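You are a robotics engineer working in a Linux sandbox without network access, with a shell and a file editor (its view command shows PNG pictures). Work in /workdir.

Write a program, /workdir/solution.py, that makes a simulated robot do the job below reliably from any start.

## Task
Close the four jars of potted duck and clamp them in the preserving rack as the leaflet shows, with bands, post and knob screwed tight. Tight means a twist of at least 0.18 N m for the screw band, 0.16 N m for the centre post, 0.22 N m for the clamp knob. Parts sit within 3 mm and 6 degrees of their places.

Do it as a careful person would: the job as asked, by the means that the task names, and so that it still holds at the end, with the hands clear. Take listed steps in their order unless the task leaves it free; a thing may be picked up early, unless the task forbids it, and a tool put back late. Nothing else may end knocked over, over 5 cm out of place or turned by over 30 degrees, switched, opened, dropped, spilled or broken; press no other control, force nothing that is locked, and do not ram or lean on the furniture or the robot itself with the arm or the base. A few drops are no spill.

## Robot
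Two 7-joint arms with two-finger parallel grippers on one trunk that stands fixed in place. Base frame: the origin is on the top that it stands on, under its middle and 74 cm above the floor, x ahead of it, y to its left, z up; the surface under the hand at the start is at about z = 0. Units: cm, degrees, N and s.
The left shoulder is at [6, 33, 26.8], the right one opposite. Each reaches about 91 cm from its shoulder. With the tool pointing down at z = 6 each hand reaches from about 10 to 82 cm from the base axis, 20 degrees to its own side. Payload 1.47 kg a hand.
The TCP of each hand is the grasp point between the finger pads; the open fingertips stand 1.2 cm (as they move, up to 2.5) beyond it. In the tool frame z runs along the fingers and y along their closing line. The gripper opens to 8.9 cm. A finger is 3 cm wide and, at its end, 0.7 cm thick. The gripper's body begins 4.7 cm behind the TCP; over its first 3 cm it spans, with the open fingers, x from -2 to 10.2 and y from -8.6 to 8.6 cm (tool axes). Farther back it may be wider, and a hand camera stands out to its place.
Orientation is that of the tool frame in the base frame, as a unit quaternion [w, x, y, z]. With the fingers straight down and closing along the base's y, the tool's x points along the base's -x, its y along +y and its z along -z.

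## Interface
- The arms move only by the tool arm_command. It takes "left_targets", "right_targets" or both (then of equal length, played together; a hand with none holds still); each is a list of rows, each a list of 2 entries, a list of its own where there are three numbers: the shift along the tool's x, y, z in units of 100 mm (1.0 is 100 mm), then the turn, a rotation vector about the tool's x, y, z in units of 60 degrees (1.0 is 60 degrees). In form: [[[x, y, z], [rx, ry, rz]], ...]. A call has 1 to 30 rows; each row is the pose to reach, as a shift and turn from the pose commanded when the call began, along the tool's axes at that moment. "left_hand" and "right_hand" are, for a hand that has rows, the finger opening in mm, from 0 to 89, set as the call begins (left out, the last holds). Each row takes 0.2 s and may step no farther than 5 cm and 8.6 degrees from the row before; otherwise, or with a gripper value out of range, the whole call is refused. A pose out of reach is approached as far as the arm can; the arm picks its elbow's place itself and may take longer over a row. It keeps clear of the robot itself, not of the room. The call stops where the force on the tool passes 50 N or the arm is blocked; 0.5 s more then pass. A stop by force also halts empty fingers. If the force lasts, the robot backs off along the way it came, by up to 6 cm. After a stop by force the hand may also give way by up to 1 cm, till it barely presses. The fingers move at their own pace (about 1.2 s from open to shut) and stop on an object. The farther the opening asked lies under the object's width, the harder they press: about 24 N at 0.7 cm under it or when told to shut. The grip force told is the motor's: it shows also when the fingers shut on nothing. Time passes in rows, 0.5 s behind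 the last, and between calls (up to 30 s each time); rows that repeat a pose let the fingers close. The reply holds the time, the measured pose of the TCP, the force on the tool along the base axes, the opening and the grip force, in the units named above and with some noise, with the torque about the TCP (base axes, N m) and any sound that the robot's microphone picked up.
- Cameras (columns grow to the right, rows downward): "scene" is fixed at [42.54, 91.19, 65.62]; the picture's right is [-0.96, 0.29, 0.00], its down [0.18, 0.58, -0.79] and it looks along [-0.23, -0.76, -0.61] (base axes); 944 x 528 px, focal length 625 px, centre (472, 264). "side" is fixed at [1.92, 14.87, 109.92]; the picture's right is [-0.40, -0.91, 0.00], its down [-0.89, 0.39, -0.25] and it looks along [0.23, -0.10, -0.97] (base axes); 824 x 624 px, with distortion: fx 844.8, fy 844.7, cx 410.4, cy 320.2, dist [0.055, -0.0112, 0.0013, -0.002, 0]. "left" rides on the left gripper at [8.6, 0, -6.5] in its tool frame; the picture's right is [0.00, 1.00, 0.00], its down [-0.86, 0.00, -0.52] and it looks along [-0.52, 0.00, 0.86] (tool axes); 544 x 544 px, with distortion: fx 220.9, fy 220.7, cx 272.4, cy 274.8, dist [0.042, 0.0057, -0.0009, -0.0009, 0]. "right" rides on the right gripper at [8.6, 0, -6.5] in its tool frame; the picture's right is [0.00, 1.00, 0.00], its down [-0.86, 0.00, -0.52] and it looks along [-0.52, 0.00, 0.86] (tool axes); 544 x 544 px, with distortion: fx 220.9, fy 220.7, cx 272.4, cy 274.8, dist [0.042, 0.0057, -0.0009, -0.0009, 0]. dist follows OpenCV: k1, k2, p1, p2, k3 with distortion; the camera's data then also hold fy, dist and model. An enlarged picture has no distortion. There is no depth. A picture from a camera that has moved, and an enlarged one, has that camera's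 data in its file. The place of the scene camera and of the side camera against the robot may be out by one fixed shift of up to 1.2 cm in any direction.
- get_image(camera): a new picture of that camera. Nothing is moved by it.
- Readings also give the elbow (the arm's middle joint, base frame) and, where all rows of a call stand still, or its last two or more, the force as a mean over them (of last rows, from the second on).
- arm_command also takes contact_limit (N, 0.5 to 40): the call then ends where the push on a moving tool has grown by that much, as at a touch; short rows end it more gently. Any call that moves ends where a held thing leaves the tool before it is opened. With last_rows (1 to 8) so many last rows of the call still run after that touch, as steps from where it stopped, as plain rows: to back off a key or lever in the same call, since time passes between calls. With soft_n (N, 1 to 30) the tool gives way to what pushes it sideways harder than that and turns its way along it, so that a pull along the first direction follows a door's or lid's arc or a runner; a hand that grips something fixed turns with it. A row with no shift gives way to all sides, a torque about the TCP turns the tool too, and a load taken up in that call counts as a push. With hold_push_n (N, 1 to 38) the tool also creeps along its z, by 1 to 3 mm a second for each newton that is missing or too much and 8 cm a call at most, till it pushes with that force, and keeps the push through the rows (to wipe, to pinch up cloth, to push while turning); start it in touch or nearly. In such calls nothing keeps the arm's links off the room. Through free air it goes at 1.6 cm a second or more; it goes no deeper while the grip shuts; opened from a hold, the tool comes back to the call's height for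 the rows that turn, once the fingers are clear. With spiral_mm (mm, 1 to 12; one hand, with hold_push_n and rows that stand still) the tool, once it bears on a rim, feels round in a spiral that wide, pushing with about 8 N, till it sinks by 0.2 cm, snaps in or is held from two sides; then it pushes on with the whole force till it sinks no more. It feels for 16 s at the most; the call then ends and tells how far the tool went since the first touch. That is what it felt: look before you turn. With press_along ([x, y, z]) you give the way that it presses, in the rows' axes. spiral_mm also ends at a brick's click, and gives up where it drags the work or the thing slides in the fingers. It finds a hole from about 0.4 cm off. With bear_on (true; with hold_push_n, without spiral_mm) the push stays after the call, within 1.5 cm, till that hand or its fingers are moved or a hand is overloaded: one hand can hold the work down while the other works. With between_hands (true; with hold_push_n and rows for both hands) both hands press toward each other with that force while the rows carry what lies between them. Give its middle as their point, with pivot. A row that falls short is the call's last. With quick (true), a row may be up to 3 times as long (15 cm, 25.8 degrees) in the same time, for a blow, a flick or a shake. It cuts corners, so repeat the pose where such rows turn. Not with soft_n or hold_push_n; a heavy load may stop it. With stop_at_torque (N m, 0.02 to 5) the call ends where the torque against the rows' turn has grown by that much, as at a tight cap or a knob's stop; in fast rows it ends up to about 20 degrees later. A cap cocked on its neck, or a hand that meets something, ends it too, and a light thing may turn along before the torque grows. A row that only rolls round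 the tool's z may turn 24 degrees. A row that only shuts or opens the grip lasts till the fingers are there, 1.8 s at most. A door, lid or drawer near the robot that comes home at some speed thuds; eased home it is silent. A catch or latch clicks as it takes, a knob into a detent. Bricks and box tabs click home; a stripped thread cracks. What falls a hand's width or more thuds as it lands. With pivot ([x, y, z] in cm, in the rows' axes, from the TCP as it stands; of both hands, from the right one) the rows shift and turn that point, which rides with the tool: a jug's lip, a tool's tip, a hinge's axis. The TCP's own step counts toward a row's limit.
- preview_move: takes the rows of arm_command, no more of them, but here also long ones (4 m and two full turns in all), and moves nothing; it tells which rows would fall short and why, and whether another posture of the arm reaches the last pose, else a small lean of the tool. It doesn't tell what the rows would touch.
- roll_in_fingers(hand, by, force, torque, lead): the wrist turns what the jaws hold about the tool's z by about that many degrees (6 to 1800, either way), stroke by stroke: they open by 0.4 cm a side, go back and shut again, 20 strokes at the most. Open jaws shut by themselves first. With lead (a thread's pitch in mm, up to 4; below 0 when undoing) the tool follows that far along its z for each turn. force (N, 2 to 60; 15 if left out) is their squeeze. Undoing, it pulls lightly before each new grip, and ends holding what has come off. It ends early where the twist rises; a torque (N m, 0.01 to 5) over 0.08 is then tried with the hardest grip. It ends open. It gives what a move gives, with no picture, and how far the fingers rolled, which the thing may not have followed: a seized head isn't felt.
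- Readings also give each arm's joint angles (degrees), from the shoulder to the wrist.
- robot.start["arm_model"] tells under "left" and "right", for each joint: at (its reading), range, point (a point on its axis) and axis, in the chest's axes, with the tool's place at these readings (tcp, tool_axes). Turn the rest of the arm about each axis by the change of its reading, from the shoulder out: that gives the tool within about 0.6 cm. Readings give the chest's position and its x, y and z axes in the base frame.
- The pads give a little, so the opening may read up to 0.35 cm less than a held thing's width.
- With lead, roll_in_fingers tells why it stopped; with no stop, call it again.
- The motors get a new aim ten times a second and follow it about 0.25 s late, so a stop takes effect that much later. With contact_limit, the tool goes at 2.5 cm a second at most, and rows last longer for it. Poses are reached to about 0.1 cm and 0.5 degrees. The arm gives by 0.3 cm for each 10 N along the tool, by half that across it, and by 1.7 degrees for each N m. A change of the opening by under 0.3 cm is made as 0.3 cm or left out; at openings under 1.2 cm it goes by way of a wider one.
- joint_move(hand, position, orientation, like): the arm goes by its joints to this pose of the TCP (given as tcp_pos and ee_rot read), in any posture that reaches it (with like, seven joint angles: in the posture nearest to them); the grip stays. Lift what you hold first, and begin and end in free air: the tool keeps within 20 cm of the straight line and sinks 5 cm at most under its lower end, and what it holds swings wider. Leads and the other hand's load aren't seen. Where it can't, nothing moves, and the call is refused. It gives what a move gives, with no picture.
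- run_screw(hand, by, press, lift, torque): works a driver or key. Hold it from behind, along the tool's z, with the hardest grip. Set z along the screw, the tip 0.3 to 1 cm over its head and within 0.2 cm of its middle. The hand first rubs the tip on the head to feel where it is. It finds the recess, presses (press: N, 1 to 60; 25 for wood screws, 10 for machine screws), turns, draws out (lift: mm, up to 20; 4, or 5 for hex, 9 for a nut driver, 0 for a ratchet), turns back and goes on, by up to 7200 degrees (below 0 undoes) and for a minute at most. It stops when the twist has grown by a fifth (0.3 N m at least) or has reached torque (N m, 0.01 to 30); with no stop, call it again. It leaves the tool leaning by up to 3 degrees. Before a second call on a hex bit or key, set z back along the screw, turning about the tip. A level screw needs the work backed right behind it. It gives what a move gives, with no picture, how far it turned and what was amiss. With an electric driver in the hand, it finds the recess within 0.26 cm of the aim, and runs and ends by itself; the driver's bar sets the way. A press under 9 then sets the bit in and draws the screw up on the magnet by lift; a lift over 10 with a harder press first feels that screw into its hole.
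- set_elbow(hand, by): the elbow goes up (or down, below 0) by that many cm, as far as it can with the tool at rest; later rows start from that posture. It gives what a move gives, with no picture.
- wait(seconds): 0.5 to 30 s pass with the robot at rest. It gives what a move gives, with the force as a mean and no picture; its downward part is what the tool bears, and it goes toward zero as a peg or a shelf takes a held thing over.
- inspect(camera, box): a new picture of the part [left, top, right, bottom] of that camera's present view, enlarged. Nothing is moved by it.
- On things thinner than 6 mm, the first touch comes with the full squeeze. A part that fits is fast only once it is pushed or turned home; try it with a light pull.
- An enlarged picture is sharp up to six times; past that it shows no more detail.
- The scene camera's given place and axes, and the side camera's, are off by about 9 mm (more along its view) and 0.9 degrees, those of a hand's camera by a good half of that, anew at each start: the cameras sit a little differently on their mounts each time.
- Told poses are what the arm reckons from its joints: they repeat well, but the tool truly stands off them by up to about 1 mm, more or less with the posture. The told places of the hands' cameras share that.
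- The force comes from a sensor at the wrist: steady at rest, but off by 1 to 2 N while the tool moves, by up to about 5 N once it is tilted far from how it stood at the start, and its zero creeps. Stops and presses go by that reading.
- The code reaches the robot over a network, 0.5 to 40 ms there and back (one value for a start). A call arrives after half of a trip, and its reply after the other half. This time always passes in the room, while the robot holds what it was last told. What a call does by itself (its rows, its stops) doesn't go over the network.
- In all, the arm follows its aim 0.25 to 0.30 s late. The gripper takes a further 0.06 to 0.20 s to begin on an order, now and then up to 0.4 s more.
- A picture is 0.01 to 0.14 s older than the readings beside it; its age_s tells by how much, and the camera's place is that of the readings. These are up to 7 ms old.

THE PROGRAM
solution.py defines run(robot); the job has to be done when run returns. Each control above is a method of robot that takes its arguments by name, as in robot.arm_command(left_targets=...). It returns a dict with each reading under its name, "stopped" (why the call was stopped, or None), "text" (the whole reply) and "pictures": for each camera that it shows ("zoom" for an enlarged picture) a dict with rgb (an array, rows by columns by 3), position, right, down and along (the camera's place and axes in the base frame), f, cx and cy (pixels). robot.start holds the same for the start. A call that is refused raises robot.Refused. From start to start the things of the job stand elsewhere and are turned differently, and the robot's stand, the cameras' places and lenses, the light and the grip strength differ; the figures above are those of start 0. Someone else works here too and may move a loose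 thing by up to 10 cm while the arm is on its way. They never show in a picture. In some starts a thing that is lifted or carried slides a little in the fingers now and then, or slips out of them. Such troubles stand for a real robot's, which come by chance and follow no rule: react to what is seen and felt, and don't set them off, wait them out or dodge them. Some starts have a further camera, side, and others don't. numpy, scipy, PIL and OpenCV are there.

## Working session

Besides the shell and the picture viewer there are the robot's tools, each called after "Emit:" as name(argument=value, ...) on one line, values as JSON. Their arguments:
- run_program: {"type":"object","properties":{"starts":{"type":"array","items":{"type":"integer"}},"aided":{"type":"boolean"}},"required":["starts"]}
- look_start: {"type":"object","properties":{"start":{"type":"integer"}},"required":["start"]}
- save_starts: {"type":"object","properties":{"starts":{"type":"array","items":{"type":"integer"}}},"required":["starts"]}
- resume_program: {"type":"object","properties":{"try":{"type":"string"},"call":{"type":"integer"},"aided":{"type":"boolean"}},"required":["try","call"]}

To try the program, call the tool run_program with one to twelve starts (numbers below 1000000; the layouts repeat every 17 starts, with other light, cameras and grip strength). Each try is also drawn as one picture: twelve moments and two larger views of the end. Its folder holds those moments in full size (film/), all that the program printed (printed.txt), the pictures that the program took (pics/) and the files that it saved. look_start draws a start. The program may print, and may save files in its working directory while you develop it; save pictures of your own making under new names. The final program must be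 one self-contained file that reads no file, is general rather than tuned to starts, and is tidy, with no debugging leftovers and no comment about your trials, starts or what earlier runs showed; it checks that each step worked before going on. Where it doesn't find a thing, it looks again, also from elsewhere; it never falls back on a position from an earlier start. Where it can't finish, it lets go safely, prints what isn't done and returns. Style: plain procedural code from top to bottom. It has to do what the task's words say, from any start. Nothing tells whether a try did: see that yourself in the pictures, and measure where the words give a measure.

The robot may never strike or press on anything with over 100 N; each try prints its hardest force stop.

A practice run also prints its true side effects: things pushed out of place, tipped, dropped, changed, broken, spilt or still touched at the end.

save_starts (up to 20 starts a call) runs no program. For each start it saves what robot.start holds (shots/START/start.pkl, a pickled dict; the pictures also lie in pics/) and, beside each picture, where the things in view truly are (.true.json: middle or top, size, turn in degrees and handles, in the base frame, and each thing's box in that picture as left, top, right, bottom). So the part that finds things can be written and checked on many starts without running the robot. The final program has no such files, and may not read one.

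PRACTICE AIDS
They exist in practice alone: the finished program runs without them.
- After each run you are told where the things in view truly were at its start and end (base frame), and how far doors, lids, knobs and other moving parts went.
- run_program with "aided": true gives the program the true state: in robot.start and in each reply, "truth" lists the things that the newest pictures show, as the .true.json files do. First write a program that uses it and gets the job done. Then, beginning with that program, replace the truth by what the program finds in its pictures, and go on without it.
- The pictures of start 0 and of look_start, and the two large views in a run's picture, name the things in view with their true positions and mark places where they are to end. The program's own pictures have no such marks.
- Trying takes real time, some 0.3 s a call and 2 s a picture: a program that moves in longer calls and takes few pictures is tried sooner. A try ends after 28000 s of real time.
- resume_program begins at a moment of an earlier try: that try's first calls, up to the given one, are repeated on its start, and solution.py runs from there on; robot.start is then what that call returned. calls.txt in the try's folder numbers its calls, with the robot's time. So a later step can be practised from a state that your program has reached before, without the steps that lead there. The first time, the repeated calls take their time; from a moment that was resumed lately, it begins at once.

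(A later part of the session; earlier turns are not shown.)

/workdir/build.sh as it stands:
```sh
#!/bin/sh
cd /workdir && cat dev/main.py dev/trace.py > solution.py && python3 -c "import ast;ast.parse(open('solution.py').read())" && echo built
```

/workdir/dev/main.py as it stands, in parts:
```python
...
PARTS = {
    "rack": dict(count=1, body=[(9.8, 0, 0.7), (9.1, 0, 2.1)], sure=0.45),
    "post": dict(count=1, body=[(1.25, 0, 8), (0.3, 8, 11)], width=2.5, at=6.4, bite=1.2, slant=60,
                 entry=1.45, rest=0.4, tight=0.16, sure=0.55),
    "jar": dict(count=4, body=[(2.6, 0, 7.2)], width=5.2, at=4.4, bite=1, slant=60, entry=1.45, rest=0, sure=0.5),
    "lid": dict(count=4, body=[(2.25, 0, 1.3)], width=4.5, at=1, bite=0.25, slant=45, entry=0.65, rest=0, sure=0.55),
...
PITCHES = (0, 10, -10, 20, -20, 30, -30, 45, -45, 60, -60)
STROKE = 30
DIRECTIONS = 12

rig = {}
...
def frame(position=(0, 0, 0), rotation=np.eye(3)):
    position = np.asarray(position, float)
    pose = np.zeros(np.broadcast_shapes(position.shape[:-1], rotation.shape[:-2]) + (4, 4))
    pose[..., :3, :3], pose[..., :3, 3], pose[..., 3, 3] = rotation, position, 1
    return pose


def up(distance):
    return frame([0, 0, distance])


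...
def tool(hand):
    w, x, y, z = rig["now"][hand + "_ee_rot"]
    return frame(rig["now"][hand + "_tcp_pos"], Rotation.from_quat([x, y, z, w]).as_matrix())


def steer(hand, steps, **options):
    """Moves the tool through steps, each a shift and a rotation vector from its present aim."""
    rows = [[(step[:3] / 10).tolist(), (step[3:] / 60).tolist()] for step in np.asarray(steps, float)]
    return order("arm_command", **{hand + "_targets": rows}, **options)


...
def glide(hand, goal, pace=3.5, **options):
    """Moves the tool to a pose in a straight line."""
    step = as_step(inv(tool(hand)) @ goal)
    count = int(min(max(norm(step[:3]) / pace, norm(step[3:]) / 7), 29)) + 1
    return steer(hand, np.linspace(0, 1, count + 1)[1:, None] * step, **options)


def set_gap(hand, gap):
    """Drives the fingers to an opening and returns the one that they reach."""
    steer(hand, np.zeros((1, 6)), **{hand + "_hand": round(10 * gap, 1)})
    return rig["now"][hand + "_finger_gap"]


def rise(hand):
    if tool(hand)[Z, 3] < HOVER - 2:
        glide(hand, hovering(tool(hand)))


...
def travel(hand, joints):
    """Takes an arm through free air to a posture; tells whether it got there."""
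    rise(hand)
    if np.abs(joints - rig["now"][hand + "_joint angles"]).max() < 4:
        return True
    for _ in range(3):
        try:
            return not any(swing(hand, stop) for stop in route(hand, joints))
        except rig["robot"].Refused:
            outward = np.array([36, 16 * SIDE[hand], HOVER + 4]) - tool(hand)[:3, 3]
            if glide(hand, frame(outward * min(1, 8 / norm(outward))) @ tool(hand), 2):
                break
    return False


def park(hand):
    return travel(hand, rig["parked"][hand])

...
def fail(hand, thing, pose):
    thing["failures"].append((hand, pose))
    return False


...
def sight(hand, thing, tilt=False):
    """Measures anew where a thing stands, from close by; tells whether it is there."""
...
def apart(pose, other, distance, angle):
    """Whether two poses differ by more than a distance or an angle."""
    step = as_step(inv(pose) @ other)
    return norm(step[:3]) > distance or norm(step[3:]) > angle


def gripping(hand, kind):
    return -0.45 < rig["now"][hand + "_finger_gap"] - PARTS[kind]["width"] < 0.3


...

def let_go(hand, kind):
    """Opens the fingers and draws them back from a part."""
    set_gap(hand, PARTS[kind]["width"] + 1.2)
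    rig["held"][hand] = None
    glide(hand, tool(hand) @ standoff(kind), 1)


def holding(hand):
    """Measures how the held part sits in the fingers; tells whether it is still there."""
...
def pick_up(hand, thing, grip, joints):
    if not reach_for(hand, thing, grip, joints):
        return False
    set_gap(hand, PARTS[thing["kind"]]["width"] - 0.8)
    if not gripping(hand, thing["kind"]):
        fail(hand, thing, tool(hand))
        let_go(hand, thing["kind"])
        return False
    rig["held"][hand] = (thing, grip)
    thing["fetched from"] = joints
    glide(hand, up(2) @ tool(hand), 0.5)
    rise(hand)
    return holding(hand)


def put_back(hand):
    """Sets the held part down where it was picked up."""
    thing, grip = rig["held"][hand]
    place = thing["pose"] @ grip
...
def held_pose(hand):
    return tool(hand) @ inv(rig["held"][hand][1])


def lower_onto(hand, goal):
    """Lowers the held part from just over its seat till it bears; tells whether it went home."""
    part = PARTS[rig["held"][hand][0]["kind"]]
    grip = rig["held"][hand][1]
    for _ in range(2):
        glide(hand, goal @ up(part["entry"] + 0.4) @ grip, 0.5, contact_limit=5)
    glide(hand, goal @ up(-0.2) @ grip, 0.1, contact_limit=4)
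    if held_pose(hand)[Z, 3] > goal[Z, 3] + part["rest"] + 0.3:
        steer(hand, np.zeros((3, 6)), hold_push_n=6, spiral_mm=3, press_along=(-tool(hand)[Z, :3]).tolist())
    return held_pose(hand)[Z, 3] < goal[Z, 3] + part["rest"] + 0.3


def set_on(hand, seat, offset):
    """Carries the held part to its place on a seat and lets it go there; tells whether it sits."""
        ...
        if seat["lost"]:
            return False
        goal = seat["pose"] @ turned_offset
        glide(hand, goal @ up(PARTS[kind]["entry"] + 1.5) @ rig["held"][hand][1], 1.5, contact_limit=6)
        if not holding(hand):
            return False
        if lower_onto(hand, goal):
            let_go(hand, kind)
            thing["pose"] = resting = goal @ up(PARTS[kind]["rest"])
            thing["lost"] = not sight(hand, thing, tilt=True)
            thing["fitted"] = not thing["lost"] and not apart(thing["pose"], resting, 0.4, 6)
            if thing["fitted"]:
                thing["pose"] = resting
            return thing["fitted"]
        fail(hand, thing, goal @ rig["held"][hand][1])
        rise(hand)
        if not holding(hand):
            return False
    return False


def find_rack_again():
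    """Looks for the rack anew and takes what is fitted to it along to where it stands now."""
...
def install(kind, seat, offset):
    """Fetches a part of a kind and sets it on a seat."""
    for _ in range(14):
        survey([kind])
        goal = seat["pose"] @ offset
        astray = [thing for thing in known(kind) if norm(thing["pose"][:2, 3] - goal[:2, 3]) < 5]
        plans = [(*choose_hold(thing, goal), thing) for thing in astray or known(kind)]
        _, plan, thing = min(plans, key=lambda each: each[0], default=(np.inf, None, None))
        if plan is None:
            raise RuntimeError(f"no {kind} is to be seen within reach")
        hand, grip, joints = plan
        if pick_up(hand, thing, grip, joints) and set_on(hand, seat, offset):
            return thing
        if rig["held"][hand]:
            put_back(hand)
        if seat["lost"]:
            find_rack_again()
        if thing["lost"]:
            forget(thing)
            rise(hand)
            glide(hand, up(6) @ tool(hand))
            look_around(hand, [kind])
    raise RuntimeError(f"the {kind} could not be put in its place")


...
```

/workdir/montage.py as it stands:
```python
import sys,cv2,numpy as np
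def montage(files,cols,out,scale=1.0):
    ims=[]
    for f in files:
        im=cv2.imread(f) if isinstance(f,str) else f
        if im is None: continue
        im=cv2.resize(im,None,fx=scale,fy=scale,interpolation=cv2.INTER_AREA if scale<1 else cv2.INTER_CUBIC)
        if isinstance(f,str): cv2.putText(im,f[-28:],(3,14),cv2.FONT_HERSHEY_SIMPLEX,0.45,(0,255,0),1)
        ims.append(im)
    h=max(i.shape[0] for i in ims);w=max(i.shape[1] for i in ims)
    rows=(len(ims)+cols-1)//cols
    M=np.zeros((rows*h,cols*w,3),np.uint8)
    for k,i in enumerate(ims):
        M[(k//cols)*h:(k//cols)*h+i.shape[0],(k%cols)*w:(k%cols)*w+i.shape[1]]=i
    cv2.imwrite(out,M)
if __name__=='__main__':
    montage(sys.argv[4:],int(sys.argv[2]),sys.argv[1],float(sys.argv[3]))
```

```bash
cd /workdir; python3 - <<'E'
s=open('dev/main.py').read()
def rep(a,b):
    global s
    assert s.count(a)==1,(s.count(a),a)
    s=s.replace(a,b)
rep('''    glide(hand, goal @ up(-0.2) @ grip, 0.1, contact_limit=4)
    if held_pose(hand)[Z, 3] > goal[Z, 3] + part["rest"] + 0.3:
        steer(hand, np.zeros((3, 6)), hold_push_n=6, spiral_mm=3, press_along=(-tool(hand)[Z, :3]).tolist())
    return held_pose(hand)[Z, 3] < goal[Z, 3] + part["rest"] + 0.3
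''','''    seated = goal[Z, 3] + part["rest"] + 0.3
    for push in (4, 7):
        glide(hand, goal @ up(-0.2) @ grip, 0.1, contact_limit=push)
        if held_pose(hand)[Z, 3] < seated:
            return True
    steer(hand, np.zeros((3, 6)), hold_push_n=6, spiral_mm=3, press_along=(-tool(hand)[Z, :3]).tolist())
    return held_pose(hand)[Z, 3] < seated
''')
rep('''            let_go(hand, kind)
            thing["pose"] = resting = goal @ up(PARTS[kind]["rest"])
            thing["lost"] = not sight(hand, thing, tilt=True)
            thing["fitted"] = not thing["lost"] and not apart(thing["pose"], resting, 0.4, 6)
            if thing["fitted"]:
                thing["pose"] = resting
            return thing["fitted"]
''','''            resting = goal @ up(PARTS[kind]["rest"])
            drag = (held_pose(hand) - resting)[:3, 3] * (1, 1, 0)
            let_go(hand, kind)
            thing["pose"] = frame(drag) @ resting
            thing["lost"] = not sight(hand, thing, tilt=True)
            thing["fitted"] = not thing["lost"] and not apart(thing["pose"], frame(drag) @ resting, 0.5, 6)
            if thing["fitted"]:
                thing["pose"] = resting
            seat["lost"] = norm(drag) > 0.4
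            return thing["fitted"]
''')
rep('''        if pick_up(hand, thing, grip, joints) and set_on(hand, seat, offset):
            return thing
        if rig["held"][hand]:
            put_back(hand)
        if seat["lost"]:
            find_rack_again()
''','''        done = pick_up(hand, thing, grip, joints) and set_on(hand, seat, offset)
        if rig["held"][hand]:
            put_back(hand)
        if seat["lost"]:
            find_rack_again()
        if done:
            return thing
''')
rep('''    glide(hand, up(2) @ tool(hand), 0.5)
    rise(hand)
    return holding(hand)
''','''    glide(hand, up(2) @ tool(hand), 0.5)
    if unladen - rig["now"][hand + "_wrist_force"][Z] > HEAVY:
        glide(hand, up(-2) @ tool(hand), 0.5)
        let_go(hand, thing["kind"])
        return fail(hand, thing, thing["pose"] @ grip)
    rise(hand)
    return holding(hand)
''')
rep('''        return False
    set_gap(hand, PARTS[thing["kind"]]["width"] - 0.8)
    if not gripping(hand, thing["kind"]):
        fail''','''        return False
    unladen = rig["now"][hand + "_wrist_force"][Z]
    set_gap(hand, PARTS[thing["kind"]]["width"] - 0.8)
    if not gripping(hand, thing["kind"]):
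        fail''')
rep('STROKE = 30\n','STROKE = 30\nHEAVY = 7\n')
open('dev/main.py','w').write(s)
E
./build.sh; cp dev/main.py dev/main_024.py
python3 montage.py v/m1.png 4 0.45 runs/022_start0/d03_lid_close{0,1}.png runs/022_start3/d02_lid_close{0,1}.png runs/022_start0/d04_band_close{0,1}.png runs/022_start3/d06_band_close{0,1}.png runs/022_start0/d08_knob_close{0,1}.png runs/022_start0/d10_post_close{0,1}.png runs/022_start0/d11_jar_close{0,1}.png runs/022_start3/d11_jar_close{0,1}.png; python3 -c "
import cv2;print(cv2.imread('/workdir/v/m1.png').shape)"
```

```text
built
(980, 980, 3)
```

View /workdir/v/m1.png

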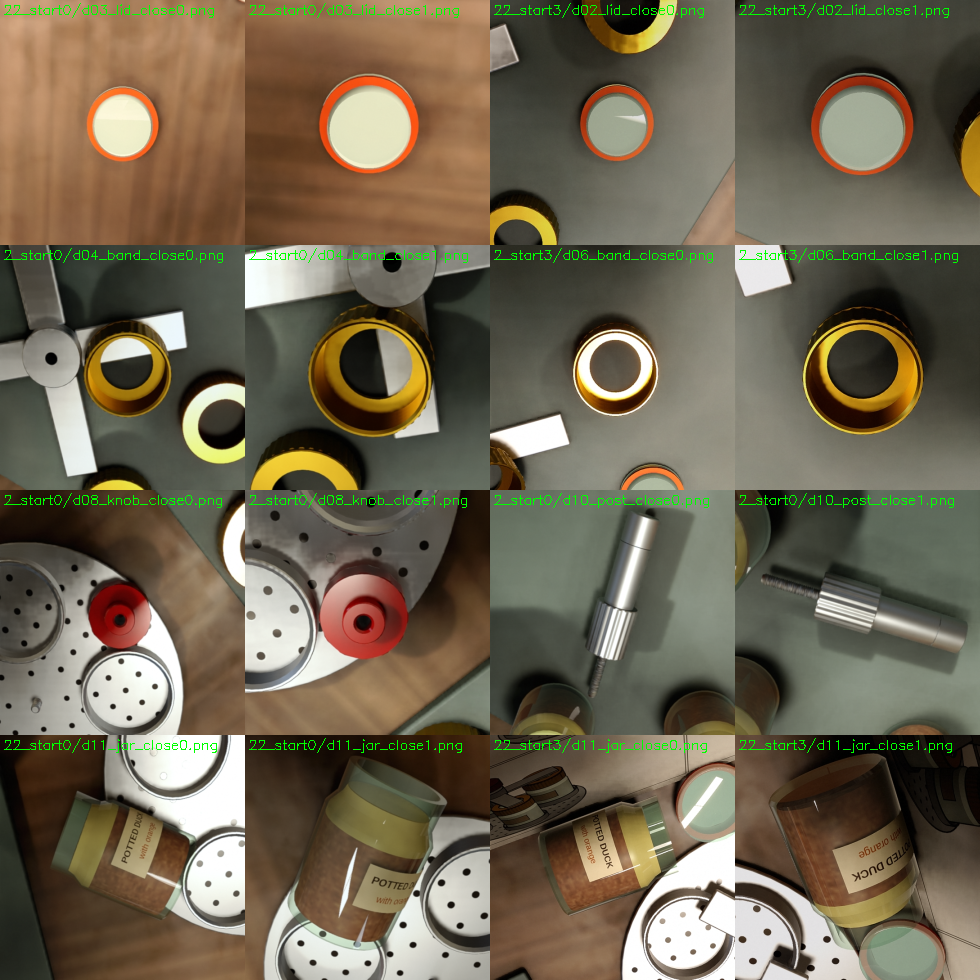

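Emit:
run_program(starts=[108,109,110,111,112,113,114,115])

```text
start 108: the program ran to its end; ended at 1646 s after 807 calls; force stops 0; side effects: none; picture: runs/024_start108/film.png
truly, at the start (base frame, cm): preserving rack middle [33.8, 10.2, 1.0], turned -85.0 degrees; potted duck jar middle [26.0, 48.7, 4.5], turned 31.0 degrees; glass lid middle [21.9, -5.8, 1.2], turned -82.0 degrees; potted duck jar middle [25.1, 30.3, 4.5], turned 94.0 degrees; glass lid middle [25.8, -22.8, 1.6], turned -155.0 degrees; potted duck jar middle [46.5, 28.0, 4.2], turned -165.0 degrees; glass lid middle [8.3, -16.9, 0.7], turned 79.0 degrees; potted duck jar middle [34.4, 27.8, 4.5], turned 142.0 degrees; glass lid middle [15.9, -24.8, 0.7], turned -35.0 degrees; hold-down cross middle [43.8, -11.0, 1.8], turned -90.0 degrees; screw band middle [33.2, -6.0, 2.0], turned 90.0 degrees; screw band middle [33.2, -13.8, 2.0], turned 90.0 degrees; screw band middle [48.6, -33.4, 1.7], turned -5.0 degrees; screw band middle [33.2, -29.4, 2.0], turned 90.0 degrees; centre post middle [39.8, 48.0, 6.4], turned 90.0 degrees; clamp knob middle [40.5, -29.1, 2.0], turned 118.0 degrees
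truly, at the end (base frame, cm): preserving rack middle [33.7, 10.2, 1.0], turned -85.0 degrees; potted duck jar middle [38.5, 6.3, 4.2], turned 27.0 degrees; glass lid middle [29.1, 14.2, 7.9], turned -179.0 degrees; potted duck jar middle [29.7, 5.7, 4.2], turned 84.0 degrees; glass lid middle [37.7, 15.0, 7.9], turned -101.0 degrees; potted duck jar middle [37.7, 14.9, 4.2], turned 129.0 degrees; glass lid middle [29.8, 5.7, 7.9], turned -110.0 degrees; potted duck jar middle [29.1, 14.2, 4.2], turned 15.0 degrees; glass lid middle [38.5, 6.2, 7.9], turned -118.0 degrees; hold-down cross middle [33.7, 10.2, 9.7], turned -175.0 degrees; screw band middle [29.1, 14.2, 7.7], turned 138.0 degrees; screw band middle [29.7, 5.7, 7.7], turned -44.0 degrees; screw band middle [38.4, 6.3, 7.7], turned -18.0 degrees; screw band middle [37.7, 14.9, 7.7], turned -85.0 degrees; centre post middle [33.7, 10.2, 6.2], turned -7.0 degrees; clamp knob middle [33.7, 10.2, 11.6], turned -134.0 degrees
ted [29.05 14.26  4.26] lean 0 score 0.87
[1646]    thing lid fitted [37.57 14.87  7.89] lean 0 score 0.92
[1646]    thing lid fitted [38.49  6.14  7.9 ] lean 0 score 0.86
[1646]    thing lid fitted [29.68  5.57  7.89] lean 0 score 0.82
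[1646]    thing lid fitted [29.28 14.08  7.87] lean 0 score 0.79
[1646]    thing post fitted [33.68 10.26  6.21] lean 0 score 0.80
[1646]    thing band fitted [38.44  6.41  7.82] lean 0 score 0.92
[1646]    thing jar fitted [38.48  6.12  4.28] lean 0 score 0.85
--------------------------------------------------------------------------------------------------------------------------------------------------------------------------------------------------------------------------------------------------------------------------------------------------------------------------------------------------------------------------------------------------------------------------------------------------------------------------------------------------------------------------------------------------------------------------------------------------------------------------------------------------------------------------------------------------------------------------------------------------------------------------------------------------------------------------------------------------------------------------------------------------------------------------------------------------------------------------------------------------------------------------------------------------------------------------------------------------------------------------------------------------------------------------------------------------------------------------------------------------------------------------------------------------------------------------------------------------------------------------------------------------------------------------------------------------------------------------------------------------------------------------------------------------------------------------------------------------------------------------------------------------------------------------------------------------------------------------------------------------------------------------------------------------------------------------------------------------------------------------------------------------------------------------------------------------------------------------------------------------------------------------------------------------------------------------------

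start 109: the program ran to its end; ended at 1637 s after 799 calls; force stops 0; side effects: none; picture: runs/024_start109/film.png
truly, at the start (base frame, cm): preserving rack middle [40.2, 23.7, 1.0], turned -178.0 degrees; potted duck jar middle [29.0, 63.2, 4.2], turned 62.0 degrees; glass lid middle [25.8, -4.0, 1.6], turned 39.0 degrees; potted duck jar middle [28.7, 49.3, 4.5], turned 16.0 degrees; glass lid middle [8.4, -16.3, 0.7], turned -138.0 degrees; potted duck jar middle [38.8, 51.0, 4.5], turned -70.0 degrees; glass lid middle [11.4, 0.9, 0.7], turned 14.0 degrees; potted duck jar middle [36.2, 40.6, 4.5], turned 58.0 degrees; glass lid middle [25.9, -15.5, 1.6], turned 129.0 degrees; hold-down cross middle [43.8, -1.0, 1.8], turned -90.0 degrees; screw band middle [33.2, 4.0, 2.0], turned 90.0 degrees; screw band middle [33.2, -3.8, 2.0], turned 90.0 degrees; screw band middle [33.2, -11.6, 2.0], turned 90.0 degrees; screw band middle [50.0, -20.5, 2.0], turned 90.0 degrees; centre post middle [39.8, 58.0, 6.4], turned 90.0 degrees; clamp knob middle [42.1, -12.0, 2.0], turned 134.0 degrees
truly, at the end (base frame, cm): preserving rack middle [40.2, 23.7, 1.0], turned -178.0 degrees; potted duck jar middle [35.8, 27.9, 4.2], turned 36.0 degrees; glass lid middle [35.8, 27.9, 7.9], turned 27.0 degrees; potted duck jar middle [35.9, 19.4, 4.2], turned 115.0 degrees; potted duck jar middle [44.4, 28.1, 4.2], turned -112.0 degrees; potted duck jar middle [44.6, 19.6, 4.2], turned 121.0 degrees; glass lid middle [44.5, 28.1, 7.9], turned -106.0 degrees; hold-down cross middle [40.2, 23.8, 9.7], turned -90.0 degrees; screw band middle [35.9, 19.4, 7.7], turned 35.0 degrees; screw band middle [44.5, 19.6, 7.7], turned -167.0 degrees; screw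 band middle [44.4, 28.1, 7.7], turned 44.0 degrees; screw band middle [35.8, 27.9, 7.7], turned 178.0 degrees; centre post middle [40.2, 23.7, 6.2], turned 111.0 degrees; clamp knob middle [40.2, 23.7, 11.6], turned 100.0 degrees; green napkin middle [34.0, -98.8, 1.5], its own corners [[36.9, -93.8, 0.1], [43.4, -99.9, 0.1], [34.3, -111.4, 0.1], [23.1, -91.9, 0.1]], 35% lying open; jar board middle [33.8, 49.0, 1.2], turned -90.0 degrees
tted [44.37 28.12  4.28] lean 0 score 0.84
[1637]    thing jar fitted [35.84 27.82  4.27] lean 0 score 0.73
[1637]    thing lid fitted [35.75 27.83  7.89] lean 0 score 0.88
[1637]    thing lid fitted [36.12 19.18  7.87] lean 0 score 0.86
[1637]    thing lid fitted [44.34 28.19  7.88] lean 0 score 0.93
[1637]    thing lid fitted [44.67 19.54  7.88] lean 0 score 0.84
[1637]    thing post fitted [40.17 23.65  6.13] lean 0 score 0.72
[1637]    thing jar fitted [44.67 19.48  4.26] lean 0 score 0.87
-----------------------------------------------------------------------------------------------------------------------------------------------------------------------------------------------------------------------------------------------------------------------------------------------------------------------------------------------------------------------------------------------------------------------------------------------------------------------------------------------------------------------------------------------------------------------------------------------------------------------------------------------------------------------------------------------------------------------------------------------------------------------------------------------------------------------------------------------------------------------------------------------------------------------------------------------------------------------------------------------------------------------------------------------------------------------------------------------------------------------------------------------------------------------------------------------------------------------------------------------------------------------------------------------------------------------------------------------------------------------------------------------------------------------------------------------------------------------------------------------------------------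---------------------------------------------------------------------------------------------------------------------------------------------------------------------------------------------------------------------------------------------------------------------------------------------------------------------------------------------------------------------------------------------------------------------------------------------------------------------------------------------------------------------------------------------------------------

start 110: the program ran to its end; ended at 1601 s after 773 calls; force stops 0; side effects: none; picture: runs/024_start110/film.png
truly, at the start (base frame, cm): preserving rack middle [33.6, 10.7, 1.0], turned -91.0 degrees; potted duck jar middle [24.8, 39.5, 4.5], turned -159.0 degrees; glass lid middle [26.2, -6.0, 1.6], turned -90.0 degrees; potted duck jar middle [26.6, 27.9, 4.5], turned 97.0 degrees; glass lid middle [23.3, -13.1, 1.6], turned 147.0 degrees; potted duck jar middle [42.9, 40.6, 4.5], turned -64.0 degrees; glass lid middle [11.9, -15.2, 0.7], turned -120.0 degrees; potted duck jar middle [40.7, 28.1, 4.5], turned -8.0 degrees; glass lid middle [13.9, -4.8, 0.7], turned 172.0 degrees; hold-down cross middle [43.8, -11.0, 1.8], turned -90.0 degrees; screw band middle [33.2, -6.0, 2.0], turned 90.0 degrees; screw band middle [33.2, -13.8, 2.0], turned 90.0 degrees; screw band middle [33.2, -21.6, 2.0], turned 90.0 degrees; screw band middle [33.2, -29.4, 2.0], turned 90.0 degrees; centre post middle [39.8, 48.0, 6.4], turned 90.0 degrees; clamp knob middle [39.5, -31.7, 2.0], turned 177.0 degrees
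truly, at the end (base frame, cm): preserving rack middle [33.7, 10.7, 1.0], turned -91.0 degrees; potted duck jar middle [38.0, 6.4, 4.2], turned 51.0 degrees; glass lid middle [38.2, 14.9, 7.9], turned 45.0 degrees; potted duck jar middle [29.3, 6.5, 4.2], turned 128.0 degrees; glass lid middle [29.6, 15.2, 7.9], turned 176.0 degrees; potted duck jar middle [29.6, 15.2, 4.2], turned -63.0 degrees; glass lid middle [38.0, 6.4, 7.9], turned 62.0 degrees; potted duck jar middle [38.2, 14.9, 4.2], turned -53.0 degrees; glass lid middle [29.3, 6.5, 7.9], turned 146.0 degrees; hold-down cross middle [33.8, 10.7, 9.7], turned 0.0 degrees; screw band middle [29.3, 6.5, 7.7], turned -18.0 degrees; screw band middle [38.0, 6.4, 7.7], turned 25.0 degrees; screw band middle [38.2, 14.9, 7.7], turned -141.0 degrees; screw band middle [29.6, 15.2, 7.7], turned 70.0 degrees; centre post middle [33.7, 10.7, 6.2], turned -54.0 degrees; clamp knob middle [33.7, 10.7, 11.6], turned 63.0 degrees
tted [38.21 14.87  4.24] lean 0 score 0.84
[1601]    thing jar fitted [37.98  6.38  4.26] lean 0 score 0.83
[1601]    thing jar fitted [29.32  6.48  4.24] lean 0 score 0.76
[1601]    thing lid fitted [38.21 14.87  7.88] lean 0 score 0.88
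[1601]    thing lid fitted [29.43  6.49  7.86] lean 0 score 0.81
[1601]    thing lid fitted [29.6  15.01  7.87] lean 0 score 0.88
[1601]    thing lid fitted [37.99  6.33  7.9 ] lean 0 score 0.83
[1601]    thing post fitted [33.71 10.71  6.12] lean 0 score 0.80
--------------------------------------------------------------------------------------------------------------------------------------------------------------------------------------------------------------------------------------------------------------------------------------------------------------------------------------------------------------------------------------------------------------------------------------------------------------------------------------------------------------------------------------------------------------------------------------------------------------------------------------------------------------------------------------------------------------------------------------------------------------------------------------------------------------------------------------------------------------------------------------------------------------------------------------------------------------------------------------------------------------------------------------------------------------------------------------------------------------------------------------------------------------------------------------------------------------------------------------------------------------------------------------------------------------------------------------------------------------------------------------------------------------------------------------------------------------------------------------------------------------------------------------------------------------------------------------------------------------------------------------------------------------------------------------------------------------------------------------------------------------------------------------------------------------------------------------------------------------------------------------------------------------------------------------------------------------------------------------------------------------------------------------------------------------------------------

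start 111: the program ran to its end; ended at 1652 s after 801 calls; force stops 0; side effects: none; picture: runs/024_start111/film.png
truly, at the start (base frame, cm): preserving rack middle [36.7, 6.4, 1.0], turned -92.0 degrees; potted duck jar middle [21.2, 35.4, 4.2], turned 10.0 degrees; glass lid middle [22.3, -20.1, 1.4], turned 108.0 degrees; potted duck jar middle [31.6, 32.6, 4.5], turned 5.0 degrees; glass lid middle [15.3, -9.7, 0.7], turned -18.0 degrees; potted duck jar middle [42.4, 34.4, 4.5], turned -32.0 degrees; glass lid middle [26.2, -26.6, 1.6], turned -90.0 degrees; potted duck jar middle [43.7, 25.6, 4.5], turned -117.0 degrees; glass lid middle [22.1, -35.2, 1.3], turned 171.0 degrees; hold-down cross middle [43.8, -16.0, 1.8], turned -90.0 degrees; screw band middle [33.2, -11.0, 2.0], turned 90.0 degrees; screw band middle [33.2, -18.8, 2.0], turned 90.0 degrees; screw band middle [33.2, -26.6, 2.0], turned 90.0 degrees; screw band middle [33.2, -34.4, 2.0], turned 90.0 degrees; centre post middle [39.8, 43.0, 6.4], turned 90.0 degrees; clamp knob middle [43.3, -35.5, 2.0], turned 161.0 degrees
truly, at the end (base frame, cm): preserving rack middle [36.8, 6.4, 1.0], turned -92.0 degrees; potted duck jar middle [41.0, 1.9, 4.2], turned -134.0 degrees; glass lid middle [32.2, 2.3, 7.9], turned -24.0 degrees; potted duck jar middle [32.3, 2.3, 4.2], turned -128.0 degrees; potted duck jar middle [41.3, 10.5, 4.2], turned -77.0 degrees; glass lid middle [32.7, 10.8, 7.9], turned 119.0 degrees; potted duck jar middle [32.8, 10.9, 4.2], turned 3.0 degrees; glass lid middle [41.0, 1.9, 7.9], turned 23.0 degrees; hold-down cross middle [36.8, 6.3, 9.7], turned 87.0 degrees; screw band middle [32.8, 10.9, 7.7], turned -66.0 degrees; screw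 band middle [32.3, 2.3, 7.7], turned 87.0 degrees; screw band middle [41.3, 10.5, 7.7], turned 116.0 degrees; screw band middle [41.0, 1.9, 7.7], turned -49.0 degrees; centre post middle [36.8, 6.4, 6.2], turned -163.0 degrees; clamp knob middle [36.8, 6.4, 11.6], turned -153.0 degrees; blue tea towel middle [32.4, -53.9, 2.7], its own corners [[21.8, -46.9, 0.1], [35.3, -54.3, 0.1], [46.4, -52.5, 0.4], [23.0, -51.0, 3.8]], 15% lying open
ted [41.3  10.55  4.24] lean 0 score 0.86
[1652]    thing jar fitted [40.98  2.03  4.26] lean 0 score 0.83
[1652]    thing lid fitted [32.67 10.74  7.86] lean 0 score 0.92
[1652]    thing lid fitted [41.34 10.43  7.87] lean 0 score 0.87
[1652]    thing lid fitted [32.34  2.25  7.87] lean 0 score 0.84
[1652]    thing lid fitted [41.07  1.97  7.88] lean 0 score 0.82
[1652]    thing post fitted [36.78  6.43  6.23] lean 0 score 0.79
[1652]    thing knob fitted [36.71  6.42 11.57] lean 0 score 0.94
-----------------------------------------------------------------------------------------------------------------------------------------------------------------------------------------------------------------------------------------------------------------------------------------------------------------------------------------------------------------------------------------------------------------------------------------------------------------------------------------------------------------------------------------------------------------------------------------------------------------------------------------------------------------------------------------------------------------------------------------------------------------------------------------------------------------------------------------------------------------------------------------------------------------------------------------------------------------------------------------------------------------------------------------------------------------------------------------------------------------------------------------------------------------------------------------------------------------------------------------------------------------------------------------------------------------------------------------------------------------------------------------------------------------------------------------------------------------------------------------------------------------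---------------------------------------------------------------------------------------------------------------------------------------------------------------------------------------------------------------------------------------------------------------------------------------------------------------------------------------------------------------------------------------------------------------------------------------------------------------------------------------------------------------------------------------------------------------

start 112: the program ran to its end; ended at 1610 s after 805 calls; force stops 0; side effects: none; picture: runs/024_start112/film.png
truly, at the start (base frame, cm): preserving rack middle [35.4, 12.8, 1.0], turned 82.0 degrees; potted duck jar middle [25.2, 39.8, 4.5], turned 163.0 degrees; glass lid middle [26.2, -6.0, 1.6], turned -90.0 degrees; potted duck jar middle [24.8, 30.6, 4.5], turned -111.0 degrees; glass lid middle [15.2, -9.8, 0.7], turned 62.0 degrees; potted duck jar middle [38.4, 41.3, 4.5], turned -69.0 degrees; glass lid middle [18.2, -18.2, 0.7], turned 42.0 degrees; potted duck jar middle [46.3, 33.3, 4.1], turned 16.0 degrees; glass lid middle [17.0, -28.7, 0.7], turned -179.0 degrees; hold-down cross middle [43.8, -11.0, 1.8], turned -90.0 degrees; screw band middle [33.2, -6.0, 2.0], turned 90.0 degrees; screw band middle [42.8, -23.9, 2.0], turned -159.0 degrees; screw band middle [34.1, -23.5, 2.0], turned -61.0 degrees; screw band middle [36.3, -32.7, 2.0], turned -154.0 degrees; centre post middle [39.3, 48.3, 6.4], turned 91.0 degrees; clamp knob middle [52.2, -27.9, 1.1], turned 76.0 degrees
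truly, at the end (base frame, cm): preserving rack middle [35.5, 13.0, 1.0], turned 83.0 degrees; potted duck jar middle [39.2, 8.2, 4.2], turned 10.0 degrees; glass lid middle [40.2, 16.7, 7.9], turned 41.0 degrees; potted duck jar middle [30.8, 9.3, 4.2], turned -114.0 degrees; glass lid middle [31.7, 17.8, 7.9], turned 14.0 degrees; potted duck jar middle [40.2, 16.7, 4.2], turned 60.0 degrees; glass lid middle [30.8, 9.2, 7.9], turned -110.0 degrees; potted duck jar middle [31.7, 17.8, 4.2], turned -65.0 degrees; glass lid middle [39.2, 8.2, 7.9], turned 123.0 degrees; hold-down cross middle [35.5, 13.0, 9.7], turned 173.0 degrees; screw band middle [39.2, 8.2, 7.7], turned -68.0 degrees; screw band middle [40.2, 16.7, 7.7], turned 101.0 degrees; screw band middle [31.7, 17.8, 7.7], turned 34.0 degrees; screw band middle [30.8, 9.3, 7.7], turned 62.0 degrees; centre post middle [35.5, 13.0, 6.2], turned -79.0 degrees; clamp knob middle [35.5, 13.0, 11.6], turned -91.0 degrees
tted [39.21  8.04  4.28] lean 0 score 0.87
[1610]    thing jar fitted [30.65  9.4   4.25] lean 0 score 0.83
[1610]    thing jar fitted [31.65 17.8   4.25] lean 0 score 0.85
[1610]    thing lid fitted [40.35 16.7   7.88] lean 0 score 0.90
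[1610]    thing lid fitted [39.28  8.2   7.9 ] lean 0 score 0.90
[1610]    thing lid fitted [31.61 17.86  7.88] lean 0 score 0.87
[1610]    thing lid fitted [30.85  9.37  7.87] lean 0 score 0.88
[1610]    thing post fitted [35.41 13.06  6.12] lean 0 score 0.77
--------------------------------------------------------------------------------------------------------------------------------------------------------------------------------------------------------------------------------------------------------------------------------------------------------------------------------------------------------------------------------------------------------------------------------------------------------------------------------------------------------------------------------------------------------------------------------------------------------------------------------------------------------------------------------------------------------------------------------------------------------------------------------------------------------------------------------------------------------------------------------------------------------------------------------------------------------------------------------------------------------------------------------------------------------------------------------------------------------------------------------------------------------------------------------------------------------------------------------------------------------------------------------------------------------------------------------------------------------------------------------------------------------------------------------------------------------------------------------------------------------------------------------------------------------------------------------------------------------------------------------------------------------------------------------------------------------------------------------------------------------------------------------------------------------------------------------------------------------------------------------------------------------------------------------------------------------------------------------------------------------------------------------------------------------------------------------

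start 113: the program ran to its end; ended at 1631 s after 799 calls; force stops 0; side effects: none; picture: runs/024_start113/film.png
truly, at the start (base frame, cm): preserving rack middle [33.4, 10.7, 1.0], turned -96.0 degrees; potted duck jar middle [24.0, 47.8, 4.5], turned 78.0 degrees; glass lid middle [26.1, -8.5, 1.6], turned 174.0 degrees; potted duck jar middle [46.8, 38.5, 4.1], turned -179.0 degrees; glass lid middle [17.1, -19.5, 0.7], turned 30.0 degrees; potted duck jar middle [32.6, 50.5, 4.5], turned 150.0 degrees; glass lid middle [24.9, -28.7, 1.6], turned 180.0 degrees; potted duck jar middle [21.1, 35.5, 4.2], turned -170.0 degrees; glass lid middle [11.7, -6.7, 0.7], turned 96.0 degrees; hold-down cross middle [51.3, -25.4, 1.8], turned 167.0 degrees; screw band middle [33.2, -6.0, 2.0], turned 90.0 degrees; screw band middle [33.2, -13.8, 2.0], turned 90.0 degrees; screw band middle [33.2, -21.6, 2.0], turned 90.0 degrees; screw band middle [37.6, -32.5, 2.0], turned 149.0 degrees; centre post middle [40.6, 47.0, 6.4], turned 85.0 degrees; clamp knob middle [39.1, -25.0, 2.0], turned 0.0 degrees
truly, at the end (base frame, cm): preserving rack middle [33.3, 10.7, 1.0], turned -96.0 degrees; potted duck jar middle [28.7, 6.8, 4.2], turned -15.0 degrees; glass lid middle [38.1, 14.5, 7.9], turned -54.0 degrees; potted duck jar middle [29.5, 15.5, 4.2], turned -78.0 degrees; glass lid middle [37.0, 6.0, 7.9], turned -167.0 degrees; potted duck jar middle [38.1, 14.4, 4.2], turned 103.0 degrees; glass lid middle [29.5, 15.5, 7.9], turned 41.0 degrees; potted duck jar middle [37.0, 5.9, 4.2], turned 52.0 degrees; glass lid middle [28.6, 6.9, 7.9], turned -12.0 degrees; hold-down cross middle [33.3, 10.8, 9.7], turned -8.0 degrees; screw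 band middle [29.5, 15.5, 7.7], turned 82.0 degrees; screw band middle [37.0, 5.9, 7.7], turned 98.0 degrees; screw band middle [28.7, 6.8, 7.7], turned 38.0 degrees; screw band middle [38.1, 14.4, 7.7], turned 112.0 degrees; centre post middle [33.3, 10.7, 6.2], turned 96.0 degrees; clamp knob middle [33.3, 10.7, 11.6], turned -175.0 degrees
tted [38.15 14.57  4.26] lean 0 score 0.81
[1630]    thing jar fitted [29.42 15.43  4.27] lean 0 score 0.80
[1630]    thing jar fitted [37.03  5.97  4.26] lean 0 score 0.84
[1630]    thing lid fitted [38.12 14.53  7.87] lean 0 score 0.89
[1630]    thing lid fitted [28.47  6.87  7.89] lean 0 score 0.86
[1630]    thing lid fitted [29.52 15.53  7.88] lean 0 score 0.89
[1630]    thing lid fitted [37.07  6.05  7.87] lean 0 score 0.86
[1630]    thing post fitted [33.36 10.76  6.25] lean 0 score 0.78
--------------------------------------------------------------------------------------------------------------------------------------------------------------------------------------------------------------------------------------------------------------------------------------------------------------------------------------------------------------------------------------------------------------------------------------------------------------------------------------------------------------------------------------------------------------------------------------------------------------------------------------------------------------------------------------------------------------------------------------------------------------------------------------------------------------------------------------------------------------------------------------------------------------------------------------------------------------------------------------------------------------------------------------------------------------------------------------------------------------------------------------------------------------------------------------------------------------------------------------------------------------------------------------------------------------------------------------------------------------------------------------------------------------------------------------------------------------------------------------------------------------------------------------------------------------------------------------------------------------------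------------------------------------------------------------------------------------------------------------------------------------------------------------------------------------------------------------------------------------------------------------------------------------------------------------------------------------------------------------------------------------------------------------------------------------------------------------

start 114: the program ran to its end; ended at 1687 s after 805 calls; force stops 0; side effects: none; picture: runs/024_start114/film.png
truly, at the start (base frame, cm): preserving rack middle [31.0, 36.0, 1.0], turned -89.0 degrees; potted duck jar middle [38.9, 66.3, 4.5], turned -150.0 degrees; glass lid middle [21.2, 19.0, 1.6], turned -90.0 degrees; potted duck jar middle [25.3, 74.7, 4.5], turned -65.0 degrees; glass lid middle [20.1, 4.9, 1.6], turned 37.0 degrees; potted duck jar middle [41.9, 75.1, 4.1], turned -42.0 degrees; glass lid middle [1.1, 18.1, 0.7], turned 156.0 degrees; potted duck jar middle [22.2, 52.7, 4.5], turned 160.0 degrees; glass lid middle [10.8, 3.6, 0.7], turned 2.0 degrees; hold-down cross middle [38.8, 14.0, 1.8], turned -90.0 degrees; screw band middle [28.2, 19.0, 2.0], turned 90.0 degrees; screw band middle [28.2, 11.2, 2.0], turned 90.0 degrees; screw band middle [28.2, 3.4, 2.0], turned 90.0 degrees; screw band middle [29.7, -4.3, 2.0], turned 35.0 degrees; centre post middle [34.8, 73.0, 6.4], turned 90.0 degrees; clamp knob middle [46.8, -7.6, 1.1], turned -14.0 degrees
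truly, at the end (base frame, cm): preserving rack middle [31.0, 35.9, 1.0], turned -90.0 degrees; potted duck jar middle [26.7, 31.5, 4.2], turned 124.0 degrees; glass lid middle [26.7, 40.1, 7.9], turned -160.0 degrees; potted duck jar middle [35.3, 40.1, 4.2], turned 132.0 degrees; glass lid middle [35.3, 40.0, 7.9], turned -50.0 degrees; potted duck jar middle [26.7, 40.1, 4.2], turned 100.0 degrees; glass lid middle [35.3, 31.5, 7.9], turned -168.0 degrees; potted duck jar middle [35.3, 31.5, 4.2], turned 30.0 degrees; hold-down cross middle [31.0, 35.9, 9.7], turned 90.0 degrees; screw band middle [26.7, 31.5, 7.7], turned -105.0 degrees; screw band middle [35.3, 31.5, 7.7], turned -179.0 degrees; screw band middle [35.3, 40.1, 7.7], turned -2.0 degrees; screw band middle [26.7, 40.1, 7.7], turned -82.0 degrees; centre post middle [31.0, 35.9, 6.2], turned 96.0 degrees; clamp knob middle [31.0, 35.9, 11.6], turned -149.0 degrees; green napkin middle [28.9, -83.9, 1.5], its own corners [[31.9, -78.8, 0.1], [38.3, -85.0, 0.1], [29.3, -96.4, 0.1], [18.1, -76.9, 0.1]], 35% lying open
tted [35.26 40.13  7.89] lean 0 score 0.86
[1687]    thing lid fitted [26.75 40.22  7.87] lean 0 score 0.87
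[1687]    thing lid fitted [26.64 31.61  7.86] lean 0 score 0.88
[1687]    thing lid fitted [35.44 31.61  7.87] lean 0 score 0.81
[1687]    thing jar fitted [35.21 40.13  4.27] lean 0 score 0.87
[1687]    thing jar fitted [26.69 31.59  4.25] lean 0 score 0.84
[1687]    thing jar fitted [26.68 40.11  4.27] lean 0 score 0.84
[1687]    thing post fitted [30.95 35.85  6.27] lean 0 score 0.78
--------------------------------------------------------------------------------------------------------------------------------------------------------------------------------------------------------------------------------------------------------------------------------------------------------------------------------------------------------------------------------------------------------------------------------------------------------------------------------------------------------------------------------------------------------------------------------------------------------------------------------------------------------------------------------------------------------------------------------------------------------------------------------------------------------------------------------------------------------------------------------------------------------------------------------------------------------------------------------------------------------------------------------------------------------------------------------------------------------------------------------------------------------------------------------------------------------------------------------------------------------------------------------------------------------------------------------------------------------------------------------------------------------------------------------------------------------------------------------------------------------------------------------------------------------------------------------------------------------------------------------------------------------------------------------------------------------------------------------------------------------------------------------------------------------------------------------------------------------------------------------------------------------------------------------------------------------------------------------------------------------------------------------------------------------------------------------

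start 115: the program ran to its end; ended at 1654 s after 813 calls; force stops 0; side effects: none; picture: runs/024_start115/film.png
truly, at the start (base frame, cm): preserving rack middle [34.2, 13.5, 1.0], turned -96.0 degrees; potted duck jar middle [21.0, 42.7, 4.1], turned -40.0 degrees; glass lid middle [23.3, -13.2, 1.6], turned -6.0 degrees; potted duck jar middle [24.5, 31.6, 4.5], turned -141.0 degrees; glass lid middle [2.8, -9.8, 0.7], turned 72.0 degrees; potted duck jar middle [35.9, 37.8, 4.5], turned 77.0 degrees; glass lid middle [12.9, -23.9, 0.7], turned 13.0 degrees; potted duck jar middle [34.1, 52.9, 4.2], turned -81.0 degrees; glass lid middle [26.2, -29.4, 1.6], turned -90.0 degrees; hold-down cross middle [43.8, -11.0, 1.8], turned -90.0 degrees; screw band middle [33.2, -6.0, 2.0], turned 90.0 degrees; screw band middle [47.6, -22.6, 2.0], turned -118.0 degrees; screw band middle [36.1, -24.4, 2.0], turned 106.0 degrees; screw band middle [33.3, -33.8, 1.8], turned 160.0 degrees; centre post middle [39.8, 48.0, 6.4], turned 90.0 degrees; clamp knob middle [44.7, -29.6, 2.0], turned -16.0 degrees
truly, at the end (base frame, cm): preserving rack middle [34.2, 13.6, 1.0], turned -96.0 degrees; potted duck jar middle [38.0, 8.9, 4.2], turned 152.0 degrees; glass lid middle [39.0, 17.3, 7.9], turned 141.0 degrees; potted duck jar middle [29.4, 9.7, 4.2], turned -141.0 degrees; glass lid middle [29.5, 9.7, 7.9], turned 150.0 degrees; potted duck jar middle [39.0, 17.4, 4.2], turned -151.0 degrees; potted duck jar middle [30.4, 18.4, 4.2], turned -128.0 degrees; glass lid middle [30.5, 18.4, 7.9], turned 133.0 degrees; hold-down cross middle [34.2, 13.5, 9.7], turned -7.0 degrees; screw band middle [29.4, 9.7, 7.7], turned 174.0 degrees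; screw band middle [39.0, 17.4, 7.7], turned -21.0 degrees; screw band middle [30.4, 18.4, 7.7], turned -171.0 degrees; screw band middle [38.0, 8.9, 7.7], turned 61.0 degrees; centre post middle [34.2, 13.6, 6.2], turned -47.0 degrees; clamp knob middle [34.2, 13.6, 11.6], turned -177.0 degrees; blue tea towel middle [32.4, -48.9, 2.7], its own corners [[21.8, -41.9, 0.1], [35.3, -49.3, 0.1], [46.4, -47.5, 0.4], [23.0, -46.0, 3.8]], 15% lying open
tted [37.92  8.89  4.29] lean 0 score 0.83
[1654]    thing jar fitted [29.36  9.85  4.26] lean 0 score 0.84
[1654]    thing lid fitted [30.4  18.31  7.88] lean 0 score 0.92
[1654]    thing lid fitted [39.06 17.34  7.89] lean 0 score 0.90
[1654]    thing lid fitted [37.91  8.9   7.91] lean 0 score 0.89
[1654]    thing lid fitted [29.4   9.92  7.89] lean 0 score 0.82
[1654]    thing post fitted [34.08 13.61  6.17] lean 0 score 0.79
[1654]    thing jar fitted [30.36 18.32  4.26] lean 0 score 0.86
-------------------------------------------------------------------------------------------------------------------------------------------------------------------------------------------------------------------------------------------------------------------------------------------------------------------------------------------------------------------------------------------------------------------------------------------------------------------------------------------------------------------------------------------------------------------------------------------------------------------------------------------------------------------------------------------------------------------------------------------------------------------------------------------------------------------------------------------------------------------------------------------------------------------------------------------------------------------------------------------------------------------------------------------------------------------------------------------------------------------------------------------------------------------------------------------------------------------------------------------------------------------------------------------------------------------------------------------------------------------------------------------------------------------------------------------------------------------------------------------------------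-------------------------------------------------------------------------------------------------------------------------------------------------------------------------------------------------------------------------------------------------------------------------------------------------------------------------------------------------------------------------------------------------------------------------------------------------------------------------------------------------------------------------------------------------------------------------
```

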